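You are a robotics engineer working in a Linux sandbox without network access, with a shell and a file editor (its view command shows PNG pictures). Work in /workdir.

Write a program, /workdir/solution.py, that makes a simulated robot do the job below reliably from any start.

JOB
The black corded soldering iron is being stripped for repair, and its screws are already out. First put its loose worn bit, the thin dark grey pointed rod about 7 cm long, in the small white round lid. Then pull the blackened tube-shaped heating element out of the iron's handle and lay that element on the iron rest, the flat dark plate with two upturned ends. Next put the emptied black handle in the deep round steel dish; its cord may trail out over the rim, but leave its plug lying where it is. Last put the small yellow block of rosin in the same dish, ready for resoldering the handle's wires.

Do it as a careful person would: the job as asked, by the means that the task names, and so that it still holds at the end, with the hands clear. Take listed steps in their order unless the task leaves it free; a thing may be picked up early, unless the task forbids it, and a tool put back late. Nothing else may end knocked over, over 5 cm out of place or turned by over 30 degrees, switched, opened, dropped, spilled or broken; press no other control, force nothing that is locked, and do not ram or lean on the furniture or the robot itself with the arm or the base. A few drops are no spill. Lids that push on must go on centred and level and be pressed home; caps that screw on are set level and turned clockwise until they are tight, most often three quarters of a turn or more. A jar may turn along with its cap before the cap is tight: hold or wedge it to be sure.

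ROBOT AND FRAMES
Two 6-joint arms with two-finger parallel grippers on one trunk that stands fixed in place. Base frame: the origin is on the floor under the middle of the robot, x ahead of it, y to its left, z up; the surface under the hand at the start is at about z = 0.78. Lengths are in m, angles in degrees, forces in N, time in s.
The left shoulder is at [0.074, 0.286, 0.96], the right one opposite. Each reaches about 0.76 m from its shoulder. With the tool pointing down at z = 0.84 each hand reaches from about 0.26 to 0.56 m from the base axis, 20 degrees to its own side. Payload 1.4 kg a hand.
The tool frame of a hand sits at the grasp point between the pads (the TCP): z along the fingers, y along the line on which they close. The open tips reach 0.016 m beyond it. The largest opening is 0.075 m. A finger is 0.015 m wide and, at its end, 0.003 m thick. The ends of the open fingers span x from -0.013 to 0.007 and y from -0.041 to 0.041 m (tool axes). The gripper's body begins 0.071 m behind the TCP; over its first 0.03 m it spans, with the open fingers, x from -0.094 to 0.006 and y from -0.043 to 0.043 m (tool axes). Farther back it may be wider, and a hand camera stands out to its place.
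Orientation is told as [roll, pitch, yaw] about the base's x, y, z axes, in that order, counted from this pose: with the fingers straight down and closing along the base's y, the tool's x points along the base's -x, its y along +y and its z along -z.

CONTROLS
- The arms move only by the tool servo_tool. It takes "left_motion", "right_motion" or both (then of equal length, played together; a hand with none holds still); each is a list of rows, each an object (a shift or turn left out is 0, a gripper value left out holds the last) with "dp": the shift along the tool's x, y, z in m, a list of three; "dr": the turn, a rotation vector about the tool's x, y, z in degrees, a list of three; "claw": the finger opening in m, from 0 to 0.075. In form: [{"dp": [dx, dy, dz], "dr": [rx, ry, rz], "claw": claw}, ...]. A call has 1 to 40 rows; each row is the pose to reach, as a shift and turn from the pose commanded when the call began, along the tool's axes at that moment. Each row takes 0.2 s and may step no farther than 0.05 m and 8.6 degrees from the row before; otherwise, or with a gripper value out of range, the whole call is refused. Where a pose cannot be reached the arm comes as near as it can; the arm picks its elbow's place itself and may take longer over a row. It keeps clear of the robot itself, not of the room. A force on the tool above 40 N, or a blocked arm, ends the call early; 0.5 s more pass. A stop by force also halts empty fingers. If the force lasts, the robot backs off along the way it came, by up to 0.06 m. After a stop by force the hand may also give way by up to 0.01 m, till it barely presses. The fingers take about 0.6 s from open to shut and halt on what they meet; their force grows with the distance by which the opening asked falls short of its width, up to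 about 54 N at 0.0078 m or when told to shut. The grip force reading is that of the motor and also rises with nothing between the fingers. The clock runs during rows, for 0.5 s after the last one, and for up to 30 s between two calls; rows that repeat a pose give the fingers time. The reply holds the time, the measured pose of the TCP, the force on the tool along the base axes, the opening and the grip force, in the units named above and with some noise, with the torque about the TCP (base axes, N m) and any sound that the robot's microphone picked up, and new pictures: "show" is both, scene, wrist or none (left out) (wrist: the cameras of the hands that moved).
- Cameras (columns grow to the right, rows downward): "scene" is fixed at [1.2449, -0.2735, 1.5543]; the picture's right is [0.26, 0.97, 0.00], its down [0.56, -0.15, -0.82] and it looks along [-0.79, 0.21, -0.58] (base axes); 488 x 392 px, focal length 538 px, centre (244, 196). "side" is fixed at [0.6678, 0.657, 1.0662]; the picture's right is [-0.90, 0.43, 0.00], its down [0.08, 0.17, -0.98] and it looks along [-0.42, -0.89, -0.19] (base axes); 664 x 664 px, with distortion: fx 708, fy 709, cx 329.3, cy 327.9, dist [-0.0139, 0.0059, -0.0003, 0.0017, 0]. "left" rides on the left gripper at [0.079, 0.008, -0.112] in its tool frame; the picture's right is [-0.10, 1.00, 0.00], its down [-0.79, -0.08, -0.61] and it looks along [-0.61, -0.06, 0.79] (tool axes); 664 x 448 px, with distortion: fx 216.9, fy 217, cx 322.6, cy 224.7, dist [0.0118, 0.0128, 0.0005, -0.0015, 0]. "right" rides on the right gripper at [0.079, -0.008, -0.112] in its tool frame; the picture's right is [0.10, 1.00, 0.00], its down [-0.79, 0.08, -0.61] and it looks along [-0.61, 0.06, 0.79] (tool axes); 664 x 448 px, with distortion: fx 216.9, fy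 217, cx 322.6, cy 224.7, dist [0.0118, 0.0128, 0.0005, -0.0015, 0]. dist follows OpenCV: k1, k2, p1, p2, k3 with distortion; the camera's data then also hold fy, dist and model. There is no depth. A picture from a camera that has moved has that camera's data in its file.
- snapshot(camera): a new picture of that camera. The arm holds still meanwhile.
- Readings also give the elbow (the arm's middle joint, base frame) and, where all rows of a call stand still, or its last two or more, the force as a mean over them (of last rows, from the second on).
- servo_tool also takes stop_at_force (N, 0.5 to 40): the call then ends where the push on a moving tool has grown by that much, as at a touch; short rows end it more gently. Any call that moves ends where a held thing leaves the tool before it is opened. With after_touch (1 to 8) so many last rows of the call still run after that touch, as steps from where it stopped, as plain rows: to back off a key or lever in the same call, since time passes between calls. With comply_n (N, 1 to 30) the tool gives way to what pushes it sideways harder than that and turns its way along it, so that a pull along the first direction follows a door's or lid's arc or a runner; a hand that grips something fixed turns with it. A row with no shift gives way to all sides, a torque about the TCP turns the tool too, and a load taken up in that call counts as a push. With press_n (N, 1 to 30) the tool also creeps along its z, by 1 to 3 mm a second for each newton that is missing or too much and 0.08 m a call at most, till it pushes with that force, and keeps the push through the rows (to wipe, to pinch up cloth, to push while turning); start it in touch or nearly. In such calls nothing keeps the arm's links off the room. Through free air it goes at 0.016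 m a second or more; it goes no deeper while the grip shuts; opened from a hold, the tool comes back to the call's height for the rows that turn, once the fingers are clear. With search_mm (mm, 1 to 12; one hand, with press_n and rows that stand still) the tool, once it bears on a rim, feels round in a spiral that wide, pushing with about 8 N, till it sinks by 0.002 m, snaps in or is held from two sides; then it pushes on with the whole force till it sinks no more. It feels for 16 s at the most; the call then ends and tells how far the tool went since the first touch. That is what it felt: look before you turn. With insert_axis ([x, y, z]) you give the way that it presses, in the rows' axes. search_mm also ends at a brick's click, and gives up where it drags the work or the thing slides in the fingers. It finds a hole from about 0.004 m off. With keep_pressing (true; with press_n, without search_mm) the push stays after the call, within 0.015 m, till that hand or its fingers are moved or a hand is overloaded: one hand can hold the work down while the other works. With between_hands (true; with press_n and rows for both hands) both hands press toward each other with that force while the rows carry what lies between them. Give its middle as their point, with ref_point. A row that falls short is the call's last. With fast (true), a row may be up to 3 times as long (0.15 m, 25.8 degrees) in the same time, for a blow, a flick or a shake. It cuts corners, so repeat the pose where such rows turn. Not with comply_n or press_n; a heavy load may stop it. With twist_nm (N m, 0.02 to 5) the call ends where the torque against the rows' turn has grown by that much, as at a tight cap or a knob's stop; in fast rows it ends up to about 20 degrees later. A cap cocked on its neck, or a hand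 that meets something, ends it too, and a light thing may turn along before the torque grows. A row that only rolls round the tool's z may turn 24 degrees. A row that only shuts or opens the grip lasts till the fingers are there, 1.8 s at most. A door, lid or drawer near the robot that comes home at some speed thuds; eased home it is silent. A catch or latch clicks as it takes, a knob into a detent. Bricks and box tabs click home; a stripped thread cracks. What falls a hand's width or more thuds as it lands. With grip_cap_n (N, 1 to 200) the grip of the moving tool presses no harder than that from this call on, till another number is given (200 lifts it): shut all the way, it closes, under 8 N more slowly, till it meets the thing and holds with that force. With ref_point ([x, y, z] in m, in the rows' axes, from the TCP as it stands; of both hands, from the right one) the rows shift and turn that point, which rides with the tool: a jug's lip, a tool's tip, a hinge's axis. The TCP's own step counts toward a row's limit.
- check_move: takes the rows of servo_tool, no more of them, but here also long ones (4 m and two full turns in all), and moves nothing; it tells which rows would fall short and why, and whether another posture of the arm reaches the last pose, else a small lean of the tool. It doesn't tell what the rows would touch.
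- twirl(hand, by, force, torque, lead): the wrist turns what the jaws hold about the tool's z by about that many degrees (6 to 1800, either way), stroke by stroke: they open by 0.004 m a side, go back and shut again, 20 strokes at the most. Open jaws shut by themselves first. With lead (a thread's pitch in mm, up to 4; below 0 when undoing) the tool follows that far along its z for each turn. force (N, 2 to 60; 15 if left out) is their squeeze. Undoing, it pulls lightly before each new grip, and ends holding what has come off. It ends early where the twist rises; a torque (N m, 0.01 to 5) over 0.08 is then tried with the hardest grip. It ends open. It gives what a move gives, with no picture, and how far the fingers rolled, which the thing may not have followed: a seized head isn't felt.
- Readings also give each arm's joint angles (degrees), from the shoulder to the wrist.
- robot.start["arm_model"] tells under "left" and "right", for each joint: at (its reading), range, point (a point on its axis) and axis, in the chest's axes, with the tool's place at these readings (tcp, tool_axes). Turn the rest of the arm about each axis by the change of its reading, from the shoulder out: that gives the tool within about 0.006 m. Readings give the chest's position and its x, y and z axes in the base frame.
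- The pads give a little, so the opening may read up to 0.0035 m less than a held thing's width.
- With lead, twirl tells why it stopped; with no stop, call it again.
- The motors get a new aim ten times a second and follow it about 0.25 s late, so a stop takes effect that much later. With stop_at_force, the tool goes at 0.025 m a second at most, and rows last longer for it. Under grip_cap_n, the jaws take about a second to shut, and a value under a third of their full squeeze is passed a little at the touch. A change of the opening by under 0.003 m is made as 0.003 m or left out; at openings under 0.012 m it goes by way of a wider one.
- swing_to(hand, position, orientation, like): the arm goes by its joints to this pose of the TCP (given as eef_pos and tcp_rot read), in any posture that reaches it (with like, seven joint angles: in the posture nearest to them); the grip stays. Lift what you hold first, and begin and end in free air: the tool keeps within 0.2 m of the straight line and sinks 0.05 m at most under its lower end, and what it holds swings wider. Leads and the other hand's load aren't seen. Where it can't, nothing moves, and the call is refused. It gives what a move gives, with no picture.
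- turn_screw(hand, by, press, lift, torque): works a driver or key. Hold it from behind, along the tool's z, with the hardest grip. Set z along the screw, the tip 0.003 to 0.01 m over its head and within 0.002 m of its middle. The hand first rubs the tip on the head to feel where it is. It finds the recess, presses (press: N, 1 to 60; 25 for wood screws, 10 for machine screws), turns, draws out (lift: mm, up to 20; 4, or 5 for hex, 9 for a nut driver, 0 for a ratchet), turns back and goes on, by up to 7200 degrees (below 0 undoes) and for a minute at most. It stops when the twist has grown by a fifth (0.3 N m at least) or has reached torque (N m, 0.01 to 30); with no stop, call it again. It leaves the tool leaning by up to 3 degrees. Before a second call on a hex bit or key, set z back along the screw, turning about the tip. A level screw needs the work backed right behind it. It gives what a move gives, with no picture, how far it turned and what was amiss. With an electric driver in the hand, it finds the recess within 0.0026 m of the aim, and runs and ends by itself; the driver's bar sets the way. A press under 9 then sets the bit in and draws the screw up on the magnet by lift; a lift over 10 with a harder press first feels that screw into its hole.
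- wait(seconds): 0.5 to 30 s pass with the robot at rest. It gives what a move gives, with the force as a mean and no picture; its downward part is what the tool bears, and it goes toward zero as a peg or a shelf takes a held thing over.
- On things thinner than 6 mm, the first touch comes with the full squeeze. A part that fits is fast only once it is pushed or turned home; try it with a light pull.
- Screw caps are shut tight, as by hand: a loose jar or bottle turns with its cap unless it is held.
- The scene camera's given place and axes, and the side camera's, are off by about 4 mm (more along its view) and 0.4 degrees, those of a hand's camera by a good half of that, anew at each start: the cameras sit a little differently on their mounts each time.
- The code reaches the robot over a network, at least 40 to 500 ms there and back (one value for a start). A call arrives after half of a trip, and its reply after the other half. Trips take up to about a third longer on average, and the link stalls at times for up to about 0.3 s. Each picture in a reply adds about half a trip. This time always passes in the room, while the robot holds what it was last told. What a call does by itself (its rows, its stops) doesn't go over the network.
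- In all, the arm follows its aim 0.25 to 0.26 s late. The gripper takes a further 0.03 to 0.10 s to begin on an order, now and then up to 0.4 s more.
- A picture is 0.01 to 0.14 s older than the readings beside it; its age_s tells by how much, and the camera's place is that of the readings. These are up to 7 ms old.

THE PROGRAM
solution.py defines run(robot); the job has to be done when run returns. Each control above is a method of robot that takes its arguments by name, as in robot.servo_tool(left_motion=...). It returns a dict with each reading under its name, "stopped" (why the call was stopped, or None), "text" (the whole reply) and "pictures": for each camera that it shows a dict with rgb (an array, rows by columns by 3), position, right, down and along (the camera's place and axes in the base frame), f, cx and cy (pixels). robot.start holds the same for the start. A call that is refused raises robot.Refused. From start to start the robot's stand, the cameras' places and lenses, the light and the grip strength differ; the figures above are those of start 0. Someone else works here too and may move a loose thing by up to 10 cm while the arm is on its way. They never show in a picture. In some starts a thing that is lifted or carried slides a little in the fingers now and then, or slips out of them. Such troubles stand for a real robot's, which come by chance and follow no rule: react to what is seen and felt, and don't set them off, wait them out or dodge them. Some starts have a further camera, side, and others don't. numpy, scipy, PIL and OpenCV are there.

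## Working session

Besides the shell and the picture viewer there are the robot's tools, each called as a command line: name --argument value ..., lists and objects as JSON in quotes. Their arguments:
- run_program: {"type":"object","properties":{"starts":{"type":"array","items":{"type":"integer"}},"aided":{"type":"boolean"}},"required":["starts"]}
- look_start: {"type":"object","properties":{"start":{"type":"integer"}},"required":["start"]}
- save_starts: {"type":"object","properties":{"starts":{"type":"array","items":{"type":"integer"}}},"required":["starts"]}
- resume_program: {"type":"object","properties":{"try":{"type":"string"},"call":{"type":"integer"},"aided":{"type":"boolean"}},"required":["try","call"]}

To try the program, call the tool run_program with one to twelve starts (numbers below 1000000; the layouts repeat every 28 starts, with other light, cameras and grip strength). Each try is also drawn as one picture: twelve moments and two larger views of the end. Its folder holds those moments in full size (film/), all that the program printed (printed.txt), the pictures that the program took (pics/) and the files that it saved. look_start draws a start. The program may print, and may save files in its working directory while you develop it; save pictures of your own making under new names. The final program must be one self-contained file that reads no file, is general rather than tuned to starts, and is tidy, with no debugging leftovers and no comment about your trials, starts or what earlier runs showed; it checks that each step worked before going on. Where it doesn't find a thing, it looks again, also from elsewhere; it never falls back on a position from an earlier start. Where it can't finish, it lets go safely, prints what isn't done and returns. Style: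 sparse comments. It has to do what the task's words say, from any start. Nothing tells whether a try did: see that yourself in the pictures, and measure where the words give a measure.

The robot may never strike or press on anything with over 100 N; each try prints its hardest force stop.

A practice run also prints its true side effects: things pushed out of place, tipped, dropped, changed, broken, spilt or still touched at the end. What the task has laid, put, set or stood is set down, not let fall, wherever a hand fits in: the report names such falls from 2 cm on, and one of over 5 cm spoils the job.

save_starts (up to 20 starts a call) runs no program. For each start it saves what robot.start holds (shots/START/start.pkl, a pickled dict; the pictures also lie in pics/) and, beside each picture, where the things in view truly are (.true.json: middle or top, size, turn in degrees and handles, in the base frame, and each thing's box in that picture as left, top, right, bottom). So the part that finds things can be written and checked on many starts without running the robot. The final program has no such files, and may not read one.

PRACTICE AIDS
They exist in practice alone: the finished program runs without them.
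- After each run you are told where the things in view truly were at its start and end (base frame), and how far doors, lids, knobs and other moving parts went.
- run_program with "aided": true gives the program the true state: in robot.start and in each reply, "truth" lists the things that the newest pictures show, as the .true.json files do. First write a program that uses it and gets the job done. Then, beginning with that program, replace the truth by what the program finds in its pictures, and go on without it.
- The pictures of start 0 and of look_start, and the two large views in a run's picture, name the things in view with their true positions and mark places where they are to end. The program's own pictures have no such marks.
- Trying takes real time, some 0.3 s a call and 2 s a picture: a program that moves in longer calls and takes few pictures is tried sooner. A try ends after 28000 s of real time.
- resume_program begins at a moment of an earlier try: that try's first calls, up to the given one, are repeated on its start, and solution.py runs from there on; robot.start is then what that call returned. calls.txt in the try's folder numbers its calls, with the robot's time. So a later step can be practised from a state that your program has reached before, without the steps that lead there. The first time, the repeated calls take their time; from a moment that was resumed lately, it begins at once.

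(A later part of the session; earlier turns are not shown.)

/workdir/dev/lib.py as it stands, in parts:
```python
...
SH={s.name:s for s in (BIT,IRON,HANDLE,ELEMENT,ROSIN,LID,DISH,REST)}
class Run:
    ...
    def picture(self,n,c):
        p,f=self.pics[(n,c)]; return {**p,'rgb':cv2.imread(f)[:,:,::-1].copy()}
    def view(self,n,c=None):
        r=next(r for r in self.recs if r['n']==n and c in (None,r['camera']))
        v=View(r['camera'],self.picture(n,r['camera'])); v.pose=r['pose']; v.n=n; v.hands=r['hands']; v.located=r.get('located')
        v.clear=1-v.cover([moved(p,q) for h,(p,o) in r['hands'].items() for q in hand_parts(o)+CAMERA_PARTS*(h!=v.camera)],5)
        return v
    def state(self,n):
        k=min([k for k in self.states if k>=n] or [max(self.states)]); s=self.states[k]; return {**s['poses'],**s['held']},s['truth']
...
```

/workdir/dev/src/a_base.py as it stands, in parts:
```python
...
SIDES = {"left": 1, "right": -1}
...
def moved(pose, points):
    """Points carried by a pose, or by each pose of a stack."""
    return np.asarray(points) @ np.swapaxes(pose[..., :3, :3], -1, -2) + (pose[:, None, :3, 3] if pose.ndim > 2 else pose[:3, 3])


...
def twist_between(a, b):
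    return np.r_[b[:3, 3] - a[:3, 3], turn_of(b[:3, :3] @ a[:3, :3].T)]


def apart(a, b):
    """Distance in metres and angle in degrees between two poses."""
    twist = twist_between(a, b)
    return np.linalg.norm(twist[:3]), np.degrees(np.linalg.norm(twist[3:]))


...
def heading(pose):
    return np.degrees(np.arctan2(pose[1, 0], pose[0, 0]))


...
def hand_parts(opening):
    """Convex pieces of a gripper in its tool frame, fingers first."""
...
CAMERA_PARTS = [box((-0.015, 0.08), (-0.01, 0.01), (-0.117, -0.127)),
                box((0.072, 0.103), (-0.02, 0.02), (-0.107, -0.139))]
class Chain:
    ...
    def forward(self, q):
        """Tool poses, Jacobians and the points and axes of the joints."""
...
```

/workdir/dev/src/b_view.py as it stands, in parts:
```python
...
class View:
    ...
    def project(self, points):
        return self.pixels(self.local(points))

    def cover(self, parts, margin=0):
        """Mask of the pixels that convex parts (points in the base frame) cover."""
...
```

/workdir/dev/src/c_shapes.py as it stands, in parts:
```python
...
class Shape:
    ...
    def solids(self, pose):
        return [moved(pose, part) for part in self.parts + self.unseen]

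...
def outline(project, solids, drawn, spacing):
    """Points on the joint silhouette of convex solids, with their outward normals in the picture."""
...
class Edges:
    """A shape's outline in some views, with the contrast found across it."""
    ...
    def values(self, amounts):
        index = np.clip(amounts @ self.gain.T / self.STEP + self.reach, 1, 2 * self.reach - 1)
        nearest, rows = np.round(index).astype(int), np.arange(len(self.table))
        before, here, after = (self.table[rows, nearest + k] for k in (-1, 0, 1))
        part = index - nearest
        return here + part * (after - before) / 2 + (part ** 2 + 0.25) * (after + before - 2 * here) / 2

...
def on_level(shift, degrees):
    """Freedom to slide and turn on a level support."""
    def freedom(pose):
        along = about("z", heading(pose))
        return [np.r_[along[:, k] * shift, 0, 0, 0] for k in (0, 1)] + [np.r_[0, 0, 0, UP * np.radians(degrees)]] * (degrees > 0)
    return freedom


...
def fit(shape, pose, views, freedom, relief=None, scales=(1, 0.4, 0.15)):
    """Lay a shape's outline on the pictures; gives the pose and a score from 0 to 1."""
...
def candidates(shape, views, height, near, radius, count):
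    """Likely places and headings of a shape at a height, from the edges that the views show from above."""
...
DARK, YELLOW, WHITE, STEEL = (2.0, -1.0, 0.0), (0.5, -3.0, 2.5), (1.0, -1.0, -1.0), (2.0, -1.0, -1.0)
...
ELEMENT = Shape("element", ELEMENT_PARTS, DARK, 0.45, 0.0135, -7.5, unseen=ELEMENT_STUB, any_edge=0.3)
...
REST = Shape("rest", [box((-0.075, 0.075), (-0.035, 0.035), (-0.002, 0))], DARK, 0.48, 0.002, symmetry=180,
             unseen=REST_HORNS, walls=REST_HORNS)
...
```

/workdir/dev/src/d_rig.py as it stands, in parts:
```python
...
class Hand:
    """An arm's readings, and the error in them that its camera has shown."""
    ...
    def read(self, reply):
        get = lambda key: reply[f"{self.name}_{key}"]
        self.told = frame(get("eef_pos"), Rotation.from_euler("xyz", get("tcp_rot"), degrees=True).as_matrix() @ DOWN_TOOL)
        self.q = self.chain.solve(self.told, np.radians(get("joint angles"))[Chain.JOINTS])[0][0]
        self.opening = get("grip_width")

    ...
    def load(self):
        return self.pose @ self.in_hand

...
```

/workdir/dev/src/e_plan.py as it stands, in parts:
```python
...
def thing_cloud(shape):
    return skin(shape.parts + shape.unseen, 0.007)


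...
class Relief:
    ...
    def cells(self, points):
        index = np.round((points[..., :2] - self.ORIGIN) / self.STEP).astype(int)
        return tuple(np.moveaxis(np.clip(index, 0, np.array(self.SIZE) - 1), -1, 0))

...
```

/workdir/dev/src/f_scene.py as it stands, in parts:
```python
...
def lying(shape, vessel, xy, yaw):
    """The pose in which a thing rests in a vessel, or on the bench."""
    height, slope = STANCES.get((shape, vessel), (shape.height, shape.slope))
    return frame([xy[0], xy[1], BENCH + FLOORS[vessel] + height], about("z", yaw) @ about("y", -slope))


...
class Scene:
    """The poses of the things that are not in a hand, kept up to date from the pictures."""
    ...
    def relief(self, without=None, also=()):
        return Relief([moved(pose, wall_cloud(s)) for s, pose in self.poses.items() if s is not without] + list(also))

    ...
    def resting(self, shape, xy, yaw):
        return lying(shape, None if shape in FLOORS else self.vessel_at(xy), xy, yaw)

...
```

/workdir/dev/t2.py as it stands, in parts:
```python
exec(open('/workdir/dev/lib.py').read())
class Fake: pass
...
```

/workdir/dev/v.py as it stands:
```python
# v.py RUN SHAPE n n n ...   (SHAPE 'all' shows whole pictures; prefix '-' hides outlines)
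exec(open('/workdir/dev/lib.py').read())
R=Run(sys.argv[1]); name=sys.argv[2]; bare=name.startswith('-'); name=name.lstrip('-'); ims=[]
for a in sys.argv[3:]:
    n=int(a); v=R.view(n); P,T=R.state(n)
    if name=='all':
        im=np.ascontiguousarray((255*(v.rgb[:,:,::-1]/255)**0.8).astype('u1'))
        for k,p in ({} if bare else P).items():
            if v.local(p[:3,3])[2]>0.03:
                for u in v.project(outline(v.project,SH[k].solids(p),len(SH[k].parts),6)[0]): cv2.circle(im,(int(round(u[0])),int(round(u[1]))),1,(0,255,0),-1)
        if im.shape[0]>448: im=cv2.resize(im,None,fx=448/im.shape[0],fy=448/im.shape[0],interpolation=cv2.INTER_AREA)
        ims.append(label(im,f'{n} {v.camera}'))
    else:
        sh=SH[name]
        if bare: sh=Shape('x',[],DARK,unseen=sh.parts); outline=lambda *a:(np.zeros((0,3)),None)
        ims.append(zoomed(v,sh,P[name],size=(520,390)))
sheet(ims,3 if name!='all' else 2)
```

View /workdir/dev/m2.png

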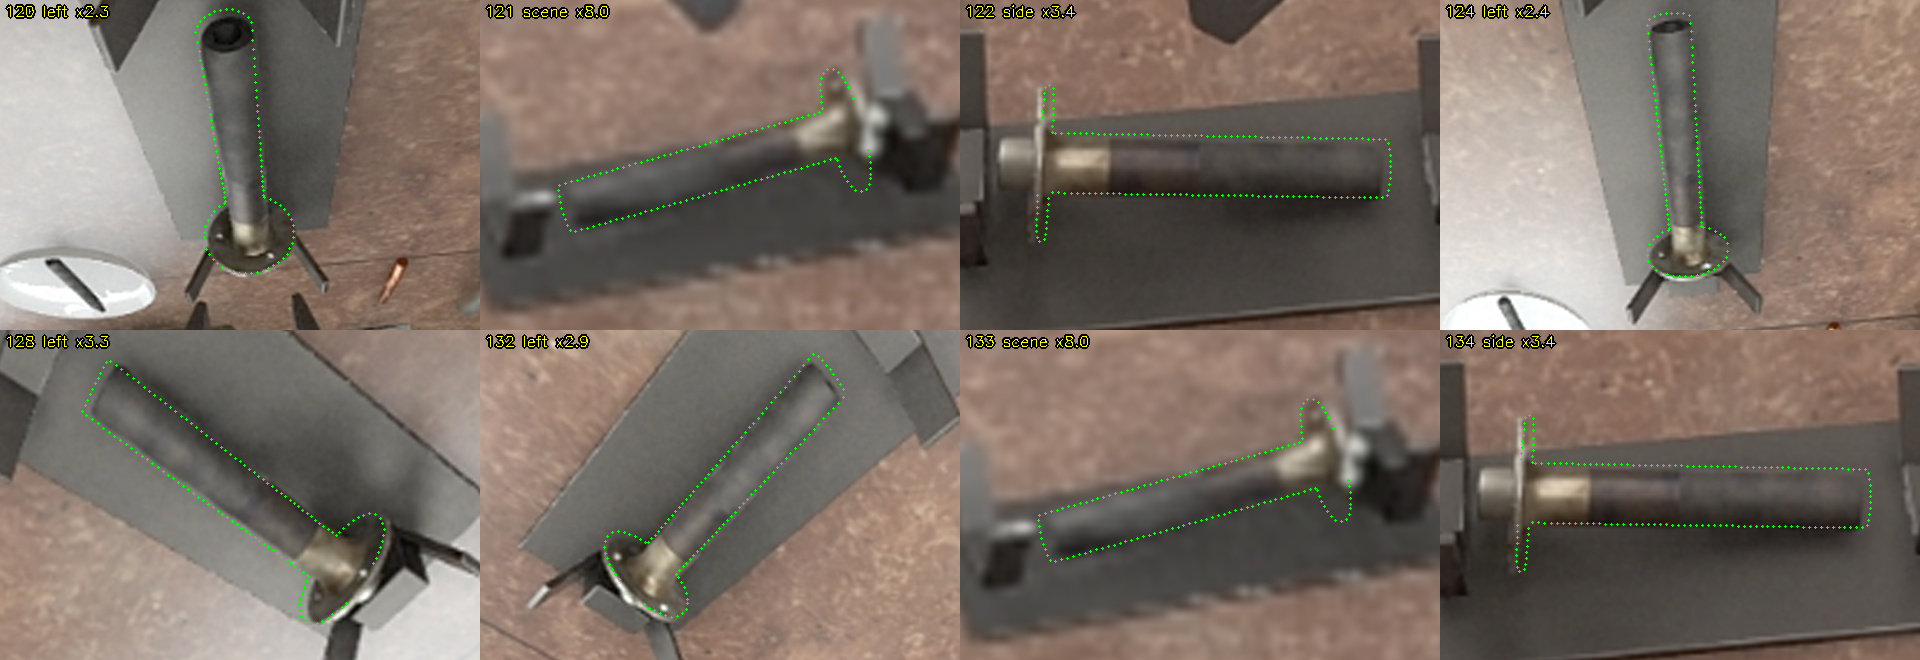

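```bash
cd /workdir && sed -i "s/Shape('x',\[\],DARK,unseen=sh.parts)/Shape('x',[],DARK,0,unseen=sh.parts)/" dev/v.py && sed -n 160,337p runs/007_start3/printed.txt | grep -E "element \[|search|==|Setback" | cut -c1-180 | head -70; python3 dev/v.py 007_start3 all 136 137 138 133
```

```text
== pick element
== put right
Setback: the left arm cannot reach its goal.
== recover
== pick element
       element [ 483.1 -270.7  793.5] h=174 s=-7 err=[  48.1 -540.7   -2.5] [0.22, 0.21, 0.34, 0.32, 0.3, 0.24, 0.34] UNSURE
Setback: the element is not where it was.
== recover
       element [ 483.1 -270.7  793.5] h=174 s=-7 err=[  48.1 -540.7   -2.5] [0.33, 0.24, 0.29, 0.4, 0.18, 0.3, 0.34] UNSURE
       element [ 483.1 -270.7  793.5] h=174 s=-7 err=[  48.1 -540.7   -2.5] [0.35, 0.32, 0.34, 0.38, 0.28, 0.25, 0.19] UNSURE
       search element False [0.29, 0.24, 0.23, 0.22, 0.36, 0.36, 0.19]
       element [ 483.1 -270.7  793.5] h=174 s=-7 err=[  48.1 -540.7   -2.5] [0.29, 0.24, 0.23, 0.22, 0.36, 0.36, 0.19] UNSURE
       search element False [0.25, 0.3, 0.21, 0.2, 0.39, 0.36, 0.26]
       element [ 483.1 -270.7  793.5] h=174 s=-7 err=[  48.1 -540.7   -2.5] [0.25, 0.3, 0.21, 0.2, 0.39, 0.36, 0.26] UNSURE
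       search element False [0.29, 0.27, 0.24, 0.24, 0.27, 0.27, 0.33, 0.28, 0.27]
       element [ 483.1 -270.7  793.5] h=174 s=-7 err=[  48.1 -540.7   -2.5] [0.29, 0.27, 0.24, 0.24, 0.27, 0.27, 0.33] UNSURE
       search element False [0.25, 0.22, 0.3, 0.32, 0.38, 0.22, 0.31, 0.33, 0.28]
       element [ 483.1 -270.7  793.5] h=174 s=-7 err=[  48.1 -540.7   -2.5] [0.25, 0.22, 0.3, 0.32, 0.38, 0.22, 0.31] UNSURE
       search element True [0.3, 0.28, 0.34, 0.31, 0.24, 0.67, 0.3, 0.34, 0.35, 0.36]
== pick element
       element [392.8 -77.6 793.5] h=-105 s=-7 err=[ -42.2 -347.6   -2.5] [0.3, 0.28, 0.34, 0.31, 0.24, 0.67, 0.3] 
       element [394.7 -76.9 793.5] h=-102 s=-7 err=[ -40.3 -346.9   -2.5] [0.42, 0.42, 0.42, 0.26, 0.42, 0.21, 0.19] 
       element [395.2 -77.  793.5] h=-100 s=-7 err=[ -39.8 -347.    -2.5] [0.37, 0.35, 0.17, 0.0, 0.37, 0.33, 0.11] 
       element [ 370.4 -155.2  793.5] h=-96 s=-7 err=[ -64.6 -425.2   -2.5] [0.27, 0.26, 0.28, 0.29, 0.5, 0.15, 0.18] 
       element [391.  -72.8 793.5] h=-111 s=-7 err=[ -44.  -342.8   -2.5] [0.37, 0.34, 0.65, 0.21, 0.28, 0.25, 0.24] 
       element [393.4 -77.3 793.5] h=-105 s=-7 err=[ -41.6 -347.3   -2.5] [0.6, 0.6] 
       element [390.8 -77.1 793.5] h=-108 s=-7 err=[ -44.2 -347.1   -2.5] [0.59, 0.55] 
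Setback: the fingers did not close on the element.
== recover
== pick element
Setback: the fingers did not close on the element.
== recover
== pick element
       element [392.3 -77.5 793.5] h=-106 s=-7 err=[ -42.7 -347.5   -2.5] [0.54, 0.53] 
Setback: the fingers did not close on the element.
== recover
== pick element
       element [394.1 -77.9 793.5] h=-105 s=-7 err=[ -40.9 -347.9   -2.5] [0.53] 
Setback: the fingers did not close on the element.
== wind_up
== recover
       element [396.4 -80.2 793.5] h=-108 s=-7 err=[ -38.6 -350.2   -2.5] [0.5] 
```

View /workdir/dev/m1.png

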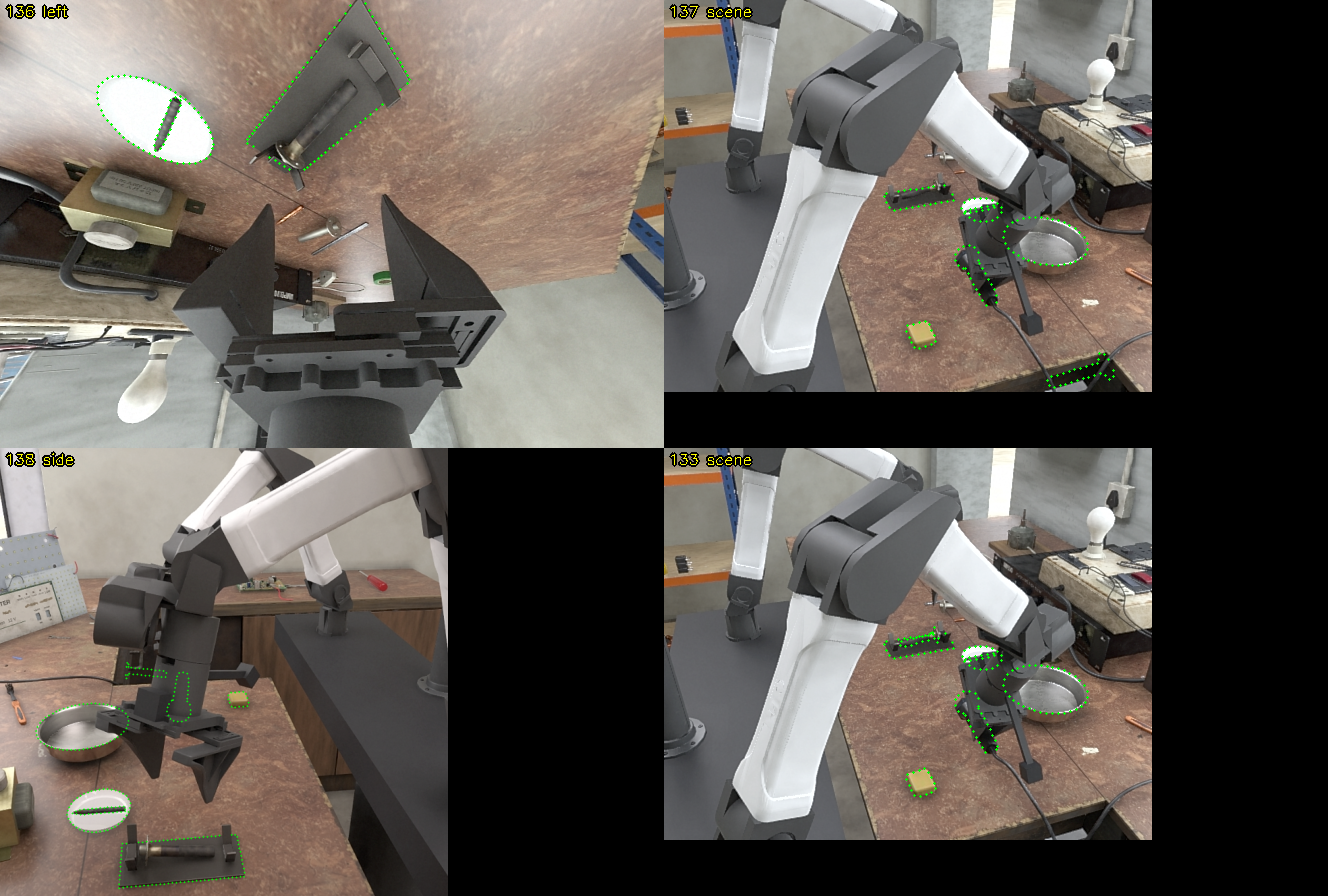

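```bash
cd /workdir && python3 - <<'E'
s=open('dev/lib.py').read()
s=s.replace('''        v.clear=1-v.cover([moved(p,q) for h,(p,o) in r['hands'].items() for q in hand_parts(o)+CAMERA_PARTS*(h!=v.camera)],5)
        return v
''','''        if not hasattr(self,'hands'):
            st={**self.log[0][2],'pictures':{c:self.picture(0,c) for c in SIDES}}; self.hands={h:Hand(h,st) for h in SIDES}
        for h,H in self.hands.items():
            H.read(self.calls[n][2] if n else self.log[0][2]); H.rest=twist_between(H.chain.forward(H.q)[0][0],r['hands'][h][0])
        v.clear=1-v.cover([s for H in self.hands.values() for s in H.solids(H.name!=v.camera)],5)
        held=self.states[min([k for k in self.states if k>=n] or [max(self.states)])]['held']
        v.clear_for={SH[k]:v.clear for k in held}
        v.clear=v.clear&(1-v.cover([s for k,p in held.items() for s in SH[k].solids(p)],4))
        return v
    def looks(self):
        """(n, views, state) of each observation"""
        ks=sorted(self.states)
        for a,b in zip(ks,ks[1:]):
            yield b,[(r['n'],r['camera']) for r in self.recs if a<r['n']<=b],self.states[b]
''')
s+='''
NAMES={'bit': 'old soldering bit', 'iron': 'soldering iron', 'handle': 'soldering iron', 'element': 'iron heating element',
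          'rosin': 'block of rosin', 'lid': 'cloudy tub lid', 'dish': 'steel parts dish', 'rest': 'soldering iron rest'}
'''
open('dev/lib.py','w').write(s)
E
cat > dev/e1.py <<'E'
# element on the rest: true score against the best score on the empty rest, for several cues
exec(open('/workdir/dev/lib.py').read())
import copy
def variant(cue,any_edge):
    s=copy.copy(ELEMENT); s.cue=np.array(cue,np.float32); s.any_edge=any_edge; return s
V={'base':ELEMENT,'e2':variant(DARK,2),'e3':variant((0,0,0),3),'d.5e2':variant(np.array(DARK)*.5,2),'d2e2':variant(np.array(DARK)*2,2),'d2e4':variant(np.array(DARK)*2,4)}
print(list(V))
for tag in ['006_start0','006_start1','006_start2','007_start3','007_start4','007_start5','007_start6']:
    R=Run(tag); k=0
    for n,recs,st in R.looks():
        if 'element' in st['held']: continue
        T=st['truth']; P=st['poses']
        sc=Scene(); sc.poses={SH[k]:p for k,p in P.items() if k!='element'}
        on=np.linalg.norm(np.array(T['iron heating element']['centre'])[:2]-P['rest'][:2,3])<0.03
        if not any(c=='left' for _,c in recs) and (k:=k+1)%3: continue
        views=[R.view(*r) for r in recs]
        if len(sys.argv)>1: views=[v for v in views if v.camera!='side']
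        pose=lying(ELEMENT,REST,T['iron heating element']['centre'] if on else P['rest'][:2,3],heading(P['rest'])+180)
        out=[fit(s,pose,views,on_level(0.006,5),sc.relief()) for s in V.values()]
        print(tag,n,'ON ' if on else 'off',[v.camera[:2] for v in views],np.array([o[1] for o in out]).round(2), np.array([apart(o[0],pose)[0]*1000 for o in out]).round(0) if on else '')
E
time python3 dev/e1.py noside
```

```text
['base', 'e2', 'e3', 'd.5e2', 'd2e2', 'd2e4']Traceback (most recent call last):
  File "/workdir/dev/e1.py", line 16, in <module>
    views=[R.view(*r) for r in recs]
           ~~~~~~^^^^
  File "<string>", line 49, in view
  File "/workdir/dev/src/d_rig.py", line 26, in read
    self.told = frame(get("eef_pos"), Rotation.from_euler("xyz", get("tcp_rot"), degrees=True).as_matrix() @ DOWN_TOOL)
                      ~~~^^^^^^^^^^^
  File "/workdir/dev/src/d_rig.py", line 25, in <lambda>
    get = lambda key: reply[f"{self.name}_{key}"]
                      ~~~~~^^^^^^^^^^^^^^^^^^^^^^
KeyError: 'left_eef_pos'

real	0m0.386s
user	0m0.553s
sys	0m0.036s
```

```bash
cd /workdir && python3 - <<'E'
s=open('dev/lib.py').read()
s=s.replace("H.read(self.calls[n][2] if n else self.log[0][2]);","H.read(next((self.calls[m][2] for m in range(n,0,-1) if 'left_eef_pos' in self.calls[m][2]),self.log[0][2]));")
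open('dev/lib.py','w').write(s)
E
time python3 dev/e1.py noside > dev/e1.txt; grep -c . dev/e1.txt; head -1 dev/e1.txt; grep " ON" dev/e1.txt | awk 'NR%2==0' | head -70;  python3 - <<'E'
import re,numpy as np
for key in ('ON ','off'):
  for cam in (True,False):
    a=np.array([[float(x) for x in re.findall(r'\] \[([^\]]*)\]',l)[0].split()] for l in open('/workdir/dev/e1.txt') if ' '+key in l and ("'le'" in l)==cam])
    print(key,cam,len(a)); print(np.percentile(a,[0,10,50,90,100],axis=0).round(2))
E
```

```text
195
['base', 'e2', 'e3', 'd.5e2', 'd2e2', 'd2e4']
006_start0 125 ON  ['ri', 'sc'] [0.33 0.82 0.83 0.8  0.77 0.89] [1. 1. 1. 1. 1. 1.]
006_start0 151 ON  ['le', 'sc'] [0.58 0.87 0.89 0.87 0.79 0.92] [5. 2. 1. 2. 2. 3.]
006_start0 159 ON  ['le', 'sc'] [0.52 0.87 0.89 0.87 0.75 0.93] [6. 2. 2. 2. 2. 2.]
006_start0 172 ON  ['le', 'sc'] [0.52 0.88 0.9  0.87 0.75 0.93] [5. 1. 1. 1. 1. 1.]
006_start0 188 ON  ['le', 'le', 'sc'] [0.59 0.87 0.89 0.87 0.76 0.93] [5. 2. 1. 1. 1. 1.]
006_start1 128 ON  ['le', 'sc'] [0.51 0.71 0.81 0.74 0.72 0.81] [4. 3. 3. 3. 4. 3.]
006_start1 145 ON  ['ri', 'sc'] [0.57 0.79 0.81 0.76 0.8  0.87] [2. 3. 1. 1. 3. 1.]
006_start1 170 ON  ['le', 'sc'] [0.69 0.85 0.86 0.83 0.86 0.92] [2. 3. 2. 2. 2. 3.]
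006_start1 180 ON  ['le', 'sc'] [0.68 0.85 0.85 0.83 0.86 0.92] [2. 2. 2. 2. 2. 2.]
006_start1 188 ON  ['le', 'sc'] [0. 0. 0. 0. 0. 0.] [0. 0. 0. 0. 0. 0.]
006_start1 196 ON  ['le', 'sc'] [0. 0. 0. 0. 0. 0.] [0. 0. 0. 0. 0. 0.]
006_start1 211 ON  ['le', 'sc'] [0. 0. 0. 0. 0. 0.] [0. 0. 0. 0. 0. 0.]
006_start2 139 ON  ['ri', 'sc'] [0.66 0.84 0.85 0.82 0.86 0.91] [2. 2. 2. 2. 2. 2.]
006_start2 174 ON  ['le', 'sc'] [0.66 0.88 0.91 0.88 0.86 0.93] [2. 2. 2. 2. 2. 2.]
006_start2 182 ON  ['le', 'sc'] [0.66 0.88 0.91 0.88 0.85 0.93] [2. 2. 2. 2. 2. 2.]
006_start2 193 ON  ['le', 'sc'] [0.66 0.88 0.91 0.88 0.86 0.93] [2. 2. 2. 2. 2. 2.]
006_start2 211 ON  ['le', 'sc'] [0.67 0.88 0.91 0.88 0.85 0.93] [2. 2. 2. 2. 2. 2.]
007_start3 126 ON  ['le', 'sc'] [0.37 0.63 0.74 0.65 0.63 0.75] [5. 2. 1. 1. 4. 2.]
007_start3 134 ON  ['le', 'sc'] [0.32 0.6  0.71 0.65 0.52 0.74] [11.  3.  3.  3.  9.  3.]
007_start3 142 ON  ['ri', 'sc'] [0. 0. 0. 0. 0. 0.] [0. 0. 0. 0. 0. 0.]
007_start3 166 ON  ['le', 'ri', 'sc'] [0.36 0.67 0.77 0.7  0.55 0.8 ] [3. 3. 1. 1. 5. 3.]
007_start3 185 ON  ['ri', 'sc'] [0. 0. 0. 0. 0. 0.] [0. 0. 0. 0. 0. 0.]
007_start3 202 ON  ['le', 'sc'] [0.62 0.75 0.85 0.8  0.79 0.85] [5. 8. 7. 7. 5. 8.]
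007_start3 212 ON  ['le', 'sc'] [0.63 0.71 0.85 0.8  0.78 0.84] [5. 6. 6. 6. 5. 6.]
007_start3 222 ON  ['le', 'sc'] [0.64 0.77 0.85 0.8  0.78 0.86] [5. 6. 6. 6. 4. 6.]
007_start3 231 ON  ['le', 'sc'] [0.63 0.75 0.85 0.8  0.81 0.86] [4. 8. 8. 8. 4. 8.]
007_start3 240 ON  ['le', 'sc'] [0.6  0.75 0.85 0.79 0.79 0.85] [4. 7. 7. 7. 6. 7.]
007_start3 252 ON  ['le', 'sc'] [0.62 0.75 0.86 0.8  0.8  0.86] [5. 8. 8. 8. 4. 8.]
007_start3 262 ON  ['le', 'sc'] [0.59 0.75 0.86 0.8  0.76 0.85] [4. 7. 7. 7. 6. 7.]
007_start3 273 ON  ['le', 'sc'] [0.63 0.75 0.86 0.8  0.81 0.85] [4. 8. 8. 8. 4. 8.]
007_start3 281 ON  ['le', 'sc'] [0.61 0.75 0.86 0.79 0.77 0.85] [5. 8. 7. 7. 6. 8.]
007_start3 292 ON  ['le', 'sc'] [0.61 0.75 0.86 0.8  0.81 0.82] [3. 3. 8. 8. 4. 3.]
007_start3 302 ON  ['le', 'sc'] [0.59 0.75 0.86 0.79 0.77 0.85] [4. 7. 7. 7. 6. 7.]
007_start4 217 ON  ['le', 'sc'] [0.54 0.74 0.8  0.74 0.71 0.83] [6. 5. 5. 5. 5. 5.]
007_start4 252 ON  ['ri', 'sc'] [0.57 0.8  0.86 0.81 0.74 0.87] [5. 4. 4. 4. 4. 4.]
007_start4 293 ON  ['ri', 'sc'] [0.57 0.79 0.85 0.8  0.77 0.88] [5. 4. 4. 4. 4. 4.]
007_start5 127 ON  ['le', 'sc'] [0.49 0.75 0.81 0.75 0.71 0.83] [4. 3. 4. 4. 2. 4.]
007_start5 149 ON  ['ri', 'sc'] [0.49 0.78 0.82 0.77 0.76 0.86] [4. 4. 4. 4. 4. 4.]
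007_start5 158 ON  ['le', 'sc'] [0.47 0.8  0.88 0.78 0.73 0.86] [3. 3. 3. 4. 3. 4.]
007_start5 169 ON  ['le', 'sc'] [0.4  0.82 0.87 0.82 0.7  0.9 ] [3. 3. 3. 3. 3. 3.]
007_start5 177 ON  ['le', 'sc'] [0.39 0.81 0.87 0.83 0.65 0.91] [4. 3. 3. 3. 4. 3.]
007_start5 190 ON  ['le', 'sc'] [0.4  0.79 0.88 0.85 0.67 0.91] [4. 5. 2. 3. 4. 3.]
007_start6 129 ON  ['le', 'sc'] [0.46 0.68 0.77 0.69 0.67 0.76] [3. 3. 3. 3. 4. 3.]
007_start6 153 ON  ['ri', 'sc'] [0.5  0.77 0.82 0.77 0.73 0.86] [3. 3. 3. 3. 4. 4.]
007_start6 163 ON  ['le', 'sc'] [0.5  0.85 0.89 0.85 0.7  0.91] [3. 4. 4. 4. 3. 4.]
007_start6 175 ON  ['le', 'sc'] [0.47 0.86 0.89 0.86 0.73 0.92] [3. 4. 4. 4. 4. 4.]
007_start6 184 ON  ['le', 'sc'] [0.49 0.84 0.89 0.86 0.72 0.9 ] [3. 4. 4. 4. 3. 4.]
007_start6 197 ON  ['le', 'sc'] [0.48 0.85 0.88 0.85 0.69 0.91] [3. 4. 4. 4. 3. 4.]
007_start6 206 ON  ['le', 'sc'] [0.49 0.85 0.88 0.86 0.68 0.91] [3. 4. 4. 4. 3. 4.]
007_start6 218 ON  ['le', 'sc'] [0.49 0.85 0.89 0.86 0.69 0.92] [3. 4. 4. 4. 4. 4.]
007_start6 230 ON  ['le', 'ri', 'sc'] [0.48 0.7  0.76 0.7  0.68 0.78] [4. 3. 3. 3. 4. 3.]
ON  True 84
[[0.   0.   0.   0.   0.   0.  ]
 [0.36 0.64 0.75 0.66 0.57 0.76]
 [0.52 0.78 0.86 0.8  0.74 0.86]
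 [0.66 0.87 0.9  0.87 0.85 0.93]
 [0.69 0.88 0.91 0.88 0.86 0.93]]
ON  False 18
[[0.   0.   0.   0.   0.   0.  ]
 [0.23 0.45 0.5  0.46 0.46 0.53]
 [0.56 0.79 0.83 0.8  0.76 0.87]
 [0.64 0.83 0.85 0.81 0.84 0.9 ]
 [0.83 0.92 0.92 0.9  0.94 0.96]]
off True 83
[[0.   0.   0.   0.   0.   0.  ]
 [0.07 0.19 0.24 0.18 0.17 0.29]
 [0.14 0.29 0.31 0.26 0.31 0.4 ]
 [0.2  0.35 0.37 0.34 0.37 0.46]
 [0.35 0.49 0.49 0.47 0.52 0.62]]
off False 9
[[0.   0.   0.   0.   0.   0.  ]
 [0.05 0.13 0.18 0.13 0.12 0.19]
 [0.08 0.2  0.25 0.18 0.21 0.3 ]
 [0.16 0.29 0.33 0.28 0.29 0.39]
 [0.18 0.31 0.35 0.3  0.29 0.42]]
real	0m40.847s
user	0m41.625s
sys	0m0.340s
```

```bash
cd /workdir && cat > dev/e2.py <<'E'
# false finds: score, points, coverage, overlap
exec(open('/workdir/dev/lib.py').read())
rows=[]
def cover(shape,pose,views,relief):
    out=[]
    for v in views:
        n=len(Edges(shape,pose,[v],np.eye(6)[:1]*1e-4,relief).table)
        solids=shape.solids(pose)
        if n==0: out.append((0,0)); continue
        size=np.ptp(v.project(np.concatenate(solids)),axis=0).max()
        total=len(outline(v.project,solids,len(shape.parts),np.clip(size/45,1.5,5))[0])
        out.append((n,n/total))
    return out
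for tag in sys.argv[1:]:
    R=Run(tag)
    for k,(n,recs,st) in enumerate(R.looks()):
        if k%3: continue
        T=st['truth']; P=st['poses']
        views=[R.view(*r) for r in recs]
        if (k//3)%2: views=[v for v in views if v.camera!='side']
        for name in ('bit','element','rosin','handle','iron','lid'):
            if name not in P and name not in st['held']: continue
            shape=SH[name]; true=np.array(T[NAMES[name]]['centre'])
            sc=Scene(); sc.poses={SH[k]:p for k,p in P.items() if k!=name and np.linalg.norm(p[:2,3]-T[NAMES[k]]['centre'][:2])<0.02}
            relief=sc.relief()
            for spot in candidates(shape,views,shape.height,true,0.2,6):
                pose,score=fit(shape,sc.resting(shape,*spot),views,on_level(0.008,8*(shape.symmetry>1)),relief)
                if score<0.25: continue
                pts=moved(pose,thing_cloud(shape))
                under=(relief.grown[1][relief.cells(pts)]>pts[:,2]).mean()
                rows.append((tag,n,name,np.linalg.norm(pose[:2,3]-true[:2]),score,under,pose[:2,3],[v.camera for v in views],cover(shape,pose,views,relief)))
pickle.dump(rows,open(f'/workdir/dev/e2_{sys.argv[1]}.pkl','wb'))
E
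export OMP_NUM_THREADS=1 OPENBLAS_NUM_THREADS=1
(time python3 dev/e2.py 006_start0 006_start1 007_start3 007_start5) > dev/e2a.txt 2>&1 &
time python3 dev/e2.py 006_start2 007_start4 007_start6; wait; cat dev/e2a.txt
python3 - <<'E'
import pickle,glob,numpy as np
np.set_printoptions(suppress=True,precision=3,legacy='1.25')
rows=sum((pickle.load(open(f,'rb')) for f in glob.glob('/workdir/dev/e2_*.pkl')),[])
for name in ('bit','element','rosin','handle','iron','lid'):
    F=sorted([r for r in rows if r[2]==name and r[3]>0.04],key=lambda r:-r[4])
    print('==',name,len(F))
    for r in F[:14 if name in('bit','element') else 4]: print('  ',r[0],r[1],f'd={r[3]:.2f} s={r[4]:.2f} under={r[5]:.2f}',r[6],[(c[:2],n,round(f,2)) for c,(n,f) in zip(r[7],r[8])])
E
```

```text
real	1m27.701s
user	1m27.049s
sys	0m0.343s
== bit 294
   007_start6 44 d=0.19 s=0.80 under=0.00 [0.719 0.258] [('le', 0, 0), ('sc', 0, 0), ('si', 32, 1.0)]
   007_start6 115 d=0.18 s=0.80 under=0.00 [0.719 0.258] [('le', 0, 0), ('sc', 0, 0), ('si', 32, 1.0)]
   007_start6 184 d=0.18 s=0.79 under=0.00 [0.719 0.258] [('le', 0, 0), ('sc', 0, 0), ('si', 32, 1.0)]
   006_start2 178 d=0.20 s=0.78 under=0.55 [0.552 0.021] [('le', 0, 0), ('sc', 16, 0.31)]
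   006_start0 129 d=0.17 s=0.77 under=0.00 [0.623 0.229] [('ri', 0, 0), ('sc', 48, 1.0)]
   006_start0 86 d=0.17 s=0.77 under=0.00 [0.623 0.229] [('le', 0, 0), ('ri', 0, 0), ('sc', 48, 1.0)]
   006_start0 168 d=0.17 s=0.77 under=0.00 [0.623 0.229] [('le', 0, 0), ('sc', 48, 1.0)]
   007_start3 76 d=0.08 s=0.75 under=0.45 [0.492 0.241] [('ri', 0, 0), ('sc', 0, 0), ('si', 18, 0.2)]
   006_start2 51 d=0.18 s=0.73 under=0.45 [0.371 0.292] [('le', 0, 0), ('le', 0, 0), ('sc', 15, 0.28), ('si', 10, 0.12)]
   006_start0 129 d=0.18 s=0.72 under=0.00 [0.668 0.151] [('ri', 0, 0), ('sc', 53, 1.0)]
   006_start0 168 d=0.18 s=0.72 under=0.00 [0.668 0.151] [('le', 0, 0), ('sc', 53, 1.0)]
   006_start0 86 d=0.18 s=0.71 under=0.00 [0.668 0.151] [('le', 0, 0), ('ri', 0, 0), ('sc', 53, 1.0)]
   006_start1 50 d=0.15 s=0.71 under=0.18 [0.505 0.265] [('le', 18, 0.17), ('le', 15, 0.14), ('sc', 0, 0), ('si', 0, 0)]
   007_start3 11 d=0.10 s=0.71 under=1.00 [ 0.397 -0.042] [('le', 0, 0), ('sc', 0, 0), ('si', 28, 0.35)]
== element 103
   006_start1 184 d=0.06 s=0.66 under=0.06 [0.486 0.205] [('le', 0, 0), ('sc', 0, 0), ('si', 51, 0.85)]
   006_start0 168 d=0.04 s=0.60 under=0.04 [0.425 0.215] [('le', 0, 0), ('sc', 53, 0.93)]
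   007_start3 302 d=0.04 s=0.55 under=0.11 [0.393 0.256] [('le', 0, 0), ('sc', 51, 0.78)]
   007_start5 163 d=0.04 s=0.55 under=0.10 [0.474 0.208] [('le', 0, 0), ('sc', 66, 0.92)]
   006_start0 168 d=0.06 s=0.54 under=0.12 [0.444 0.233] [('le', 0, 0), ('sc', 48, 0.86)]
   007_start6 201 d=0.04 s=0.54 under=0.03 [0.472 0.311] [('le', 0, 0), ('sc', 74, 0.95)]
   007_start3 240 d=0.04 s=0.54 under=0.10 [0.393 0.256] [('le', 0, 0), ('sc', 55, 0.85)]
   006_start1 170 d=0.06 s=0.54 under=0.24 [0.49 0.22] [('le', 0, 0), ('sc', 48, 0.79)]
   007_start6 168 d=0.04 s=0.54 under=0.03 [0.472 0.311] [('le', 0, 0), ('sc', 74, 0.95)]
   007_start3 212 d=0.04 s=0.53 under=0.11 [0.394 0.257] [('le', 0, 0), ('sc', 49, 0.77)]
   006_start1 184 d=0.06 s=0.52 under=0.20 [0.485 0.21 ] [('le', 0, 0), ('sc', 0, 0), ('si', 48, 0.81)]
   006_start1 170 d=0.06 s=0.52 under=0.28 [0.49  0.216] [('le', 0, 0), ('sc', 52, 0.84)]
   007_start3 273 d=0.04 s=0.52 under=0.11 [0.394 0.256] [('le', 0, 0), ('sc', 57, 0.88)]
   007_start3 212 d=0.08 s=0.50 under=0.13 [0.356 0.275] [('le', 0, 0), ('sc', 47, 0.82)]
== rosin 23
   006_start0 14 d=0.13 s=0.42 under=0.64 [ 0.157 -0.091] [('le', 0, 0), ('sc', 16, 0.46), ('si', 28, 0.44)]
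   006_start0 43 d=0.13 s=0.41 under=0.59 [ 0.157 -0.089] [('le', 0, 0), ('le', 0, 0), ('sc', 16, 0.46), ('si', 28, 0.44)]
   007_start5 30 d=0.10 s=0.40 under=0.00 [ 0.277 -0.281] [('le', 0, 0), ('sc', 45, 1.0)]
   007_start5 45 d=0.10 s=0.38 under=0.00 [ 0.279 -0.28 ] [('le', 0, 0), ('sc', 45, 1.0), ('si', 0, 0)]
== handle 66
   007_start3 152 d=0.19 s=0.53 under=0.00 [ 0.467 -0.266] [('ri', 0, 0), ('sc', 83, 0.82)]
   006_start0 115 d=0.19 s=0.48 under=0.66 [0.16  0.028] [('le', 0, 0), ('le', 0, 0), ('sc', 35, 0.41), ('si', 0, 0)]
   007_start3 126 d=0.19 s=0.46 under=0.00 [ 0.469 -0.266] [('le', 0, 0), ('sc', 91, 0.88)]
   006_start0 168 d=0.18 s=0.45 under=0.00 [ 0.703 -0.026] [('le', 0, 0), ('sc', 111, 1.0)]
== iron 88
   006_start2 65 d=0.08 s=0.51 under=0.00 [0.3   0.044] [('ri', 0, 0), ('sc', 41, 0.34)]
   007_start4 63 d=0.11 s=0.47 under=0.00 [ 0.419 -0.144] [('le', 0, 0), ('sc', 93, 0.9)]
   007_start4 63 d=0.08 s=0.46 under=0.00 [ 0.396 -0.139] [('le', 0, 0), ('sc', 82, 0.81)]
   006_start0 27 d=0.11 s=0.43 under=0.00 [ 0.425 -0.146] [('le', 71, 0.66), ('sc', 106, 1.0)]
== lid 58
   007_start3 212 d=0.20 s=0.73 under=0.04 [0.41 0.32] [('le', 0, 0), ('sc', 13, 0.21)]
   007_start3 240 d=0.20 s=0.72 under=0.03 [0.412 0.319] [('le', 0, 0), ('sc', 15, 0.25)]
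   007_start3 273 d=0.20 s=0.62 under=0.04 [0.408 0.321] [('le', 0, 0), ('sc', 15, 0.25)]
   006_start1 155 d=0.16 s=0.47 under=0.18 [ 0.572 -0.035] [('ri', 3, 0.03), ('ri', 5, 0.05), ('sc', 31, 0.28), ('si', 5, 0.05)]
real	1m5.780s
user	1m5.218s
sys	0m0.171s
```

```bash
cd /workdir && python3 - <<'E'
import pickle,glob,numpy as np
np.set_printoptions(suppress=True,precision=3,legacy='1.25')
rows=sum((pickle.load(open(f,'rb')) for f in glob.glob('/workdir/dev/e2_*.pkl')),[])
for title,test in (('HAND',lambda r:max(f for c,(n,f) in zip(r[7],r[8]) if c in('left','right'))>0.5),('ANY',lambda r:max(f for n,f in r[8])>0.6)):
  for name in ('bit','element','rosin','handle','iron','lid'):
    if title=='ANY' and name in('bit','element'): continue
    F=sorted([r for r in rows if r[2]==name and r[3]>0.04 and test(r)],key=lambda r:-r[4])
    print('==',title,name,len(F))
    for r in F[:12 if name in('bit',) else 4]: print('  ',r[0],r[1],f'd={r[3]:.2f} s={r[4]:.2f} under={r[5]:.2f}',r[6],[(c[:2],n,round(f,2)) for c,(n,f) in zip(r[7],r[8])])
E
```

```text
== HAND bit 89
   007_start5 93 d=0.16 s=0.51 under=0.00 [0.696 0.105] [('le', 0, 0), ('ri', 16, 0.7), ('sc', 63, 0.8)]
   007_start6 11 d=0.14 s=0.50 under=0.00 [ 0.299 -0.029] [('le', 113, 1.0), ('sc', 49, 1.0), ('si', 37, 0.84)]
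   007_start5 63 d=0.16 s=0.50 under=0.00 [0.694 0.104] [('ri', 65, 1.0), ('sc', 67, 0.86)]
   007_start5 93 d=0.15 s=0.49 under=0.00 [0.657 0.212] [('le', 0, 0), ('ri', 20, 1.0), ('sc', 73, 1.0)]
   006_start1 155 d=0.10 s=0.49 under=0.00 [0.643 0.125] [('ri', 37, 0.65), ('ri', 41, 0.71), ('sc', 43, 1.0), ('si', 10, 0.2)]
   007_start5 194 d=0.13 s=0.49 under=0.00 [0.652 0.186] [('le', 0, 0), ('ri', 39, 1.0), ('sc', 71, 1.0)]
   006_start1 14 d=0.14 s=0.47 under=0.00 [ 0.3   -0.131] [('le', 110, 1.0), ('sc', 46, 1.0), ('si', 60, 0.78)]
   007_start6 11 d=0.17 s=0.47 under=0.00 [ 0.324 -0.071] [('le', 82, 0.92), ('sc', 51, 1.0), ('si', 43, 0.88)]
   007_start5 11 d=0.17 s=0.47 under=0.00 [ 0.324 -0.164] [('le', 86, 0.91), ('sc', 51, 1.0), ('si', 73, 0.99)]
   007_start5 194 d=0.20 s=0.46 under=0.00 [0.716 0.204] [('le', 0, 0), ('ri', 42, 1.0), ('sc', 45, 0.63)]
   007_start4 113 d=0.11 s=0.46 under=0.00 [0.594 0.132] [('ri', 94, 1.0), ('sc', 0, 0), ('si', 69, 1.0)]
   007_start6 92 d=0.14 s=0.45 under=0.00 [0.66  0.295] [('le', 0, 0), ('ri', 19, 1.0), ('sc', 78, 1.0)]
== HAND element 20
   006_start1 137 d=0.06 s=0.44 under=0.31 [0.487 0.194] [('ri', 58, 0.84), ('sc', 0, 0)]
   006_start1 137 d=0.06 s=0.41 under=0.15 [0.376 0.195] [('ri', 96, 0.82), ('sc', 0, 0)]
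   006_start0 129 d=0.05 s=0.38 under=0.21 [0.332 0.216] [('ri', 82, 0.79), ('sc', 54, 0.87)]
   007_start5 132 d=0.20 s=0.37 under=0.00 [0.578 0.353] [('ri', 100, 1.0), ('sc', 86, 0.89)]
== HAND rosin 3
   007_start5 194 d=0.16 s=0.35 under=0.00 [0.67  0.084] [('le', 0, 0), ('ri', 31, 0.84), ('sc', 69, 1.0)]
   007_start3 288 d=0.20 s=0.27 under=0.00 [ 0.453 -0.252] [('le', 50, 0.74), ('ri', 51, 1.0), ('sc', 69, 1.0), ('si', 36, 0.63)]
   006_start2 193 d=0.16 s=0.27 under=0.00 [0.659 0.171] [('le', 116, 1.0), ('sc', 20, 0.32), ('si', 41, 0.47)]
== HAND handle 12
   007_start3 273 d=0.18 s=0.36 under=0.00 [ 0.462 -0.267] [('le', 69, 0.7), ('sc', 88, 0.87)]
   007_start3 212 d=0.18 s=0.34 under=0.00 [ 0.468 -0.266] [('le', 57, 0.58), ('sc', 88, 0.87)]
   007_start3 288 d=0.19 s=0.33 under=0.00 [ 0.378 -0.29 ] [('le', 23, 0.22), ('ri', 99, 1.0), ('sc', 28, 0.25), ('si', 8, 0.08)]
   007_start3 227 d=0.06 s=0.31 under=0.00 [ 0.371 -0.164] [('le', 86, 0.98), ('sc', 43, 0.38), ('si', 58, 0.54)]
== HAND iron 50
   006_start0 27 d=0.11 s=0.43 under=0.00 [ 0.425 -0.146] [('le', 71, 0.66), ('sc', 106, 1.0)]
   007_start6 29 d=0.12 s=0.42 under=0.00 [ 0.474 -0.05 ] [('le', 93, 0.82), ('sc', 124, 1.0)]
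   007_start6 62 d=0.10 s=0.38 under=0.00 [ 0.457 -0.041] [('ri', 115, 1.0), ('sc', 104, 0.81)]
   006_start0 58 d=0.10 s=0.38 under=0.00 [ 0.412 -0.139] [('ri', 92, 0.88), ('sc', 88, 0.83)]
== HAND lid 11
   007_start4 113 d=0.19 s=0.44 under=0.00 [0.673 0.163] [('ri', 100, 1.0), ('sc', 0, 0), ('si', 0, 0)]
   006_start2 193 d=0.14 s=0.36 under=0.00 [0.676 0.24 ] [('le', 58, 0.55), ('sc', 0, 0), ('si', 0, 0)]
   007_start6 92 d=0.11 s=0.33 under=0.00 [0.652 0.232] [('le', 0, 0), ('ri', 78, 1.0), ('sc', 101, 0.82)]
   006_start2 193 d=0.14 s=0.31 under=0.00 [0.678 0.22 ] [('le', 90, 0.83), ('sc', 11, 0.09), ('si', 11, 0.1)]
== ANY rosin 16
   007_start5 30 d=0.10 s=0.40 under=0.00 [ 0.277 -0.281] [('le', 0, 0), ('sc', 45, 1.0)]
   007_start5 45 d=0.10 s=0.38 under=0.00 [ 0.279 -0.28 ] [('le', 0, 0), ('sc', 45, 1.0), ('si', 0, 0)]
   007_start5 132 d=0.10 s=0.36 under=0.00 [ 0.279 -0.28 ] [('ri', 0, 0), ('sc', 45, 1.0)]
   007_start5 194 d=0.16 s=0.35 under=0.00 [0.67  0.084] [('le', 0, 0), ('ri', 31, 0.84), ('sc', 69, 1.0)]
== ANY handle 56
   007_start3 152 d=0.19 s=0.53 under=0.00 [ 0.467 -0.266] [('ri', 0, 0), ('sc', 83, 0.82)]
   007_start3 126 d=0.19 s=0.46 under=0.00 [ 0.469 -0.266] [('le', 0, 0), ('sc', 91, 0.88)]
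   006_start0 168 d=0.18 s=0.45 under=0.00 [ 0.703 -0.026] [('le', 0, 0), ('sc', 111, 1.0)]
   006_start0 168 d=0.18 s=0.44 under=0.00 [0.687 0.028] [('le', 0, 0), ('sc', 108, 1.0)]
== ANY iron 78
   007_start4 63 d=0.11 s=0.47 under=0.00 [ 0.419 -0.144] [('le', 0, 0), ('sc', 93, 0.9)]
   007_start4 63 d=0.08 s=0.46 under=0.00 [ 0.396 -0.139] [('le', 0, 0), ('sc', 82, 0.81)]
   006_start0 27 d=0.11 s=0.43 under=0.00 [ 0.425 -0.146] [('le', 71, 0.66), ('sc', 106, 1.0)]
   007_start6 29 d=0.12 s=0.42 under=0.00 [ 0.474 -0.05 ] [('le', 93, 0.82), ('sc', 124, 1.0)]
== ANY lid 35
   007_start4 113 d=0.19 s=0.44 under=0.00 [0.673 0.163] [('ri', 100, 1.0), ('sc', 0, 0), ('si', 0, 0)]
   007_start6 92 d=0.11 s=0.33 under=0.00 [0.652 0.232] [('le', 0, 0), ('ri', 78, 1.0), ('sc', 101, 0.82)]
   007_start6 153 d=0.15 s=0.31 under=0.00 [0.662 0.13 ] [('ri', 24, 0.24), ('sc', 88, 0.7), ('si', 70, 0.65)]
   006_start2 193 d=0.14 s=0.31 under=0.00 [0.678 0.22 ] [('le', 90, 0.83), ('sc', 11, 0.09), ('si', 11, 0.1)]
```

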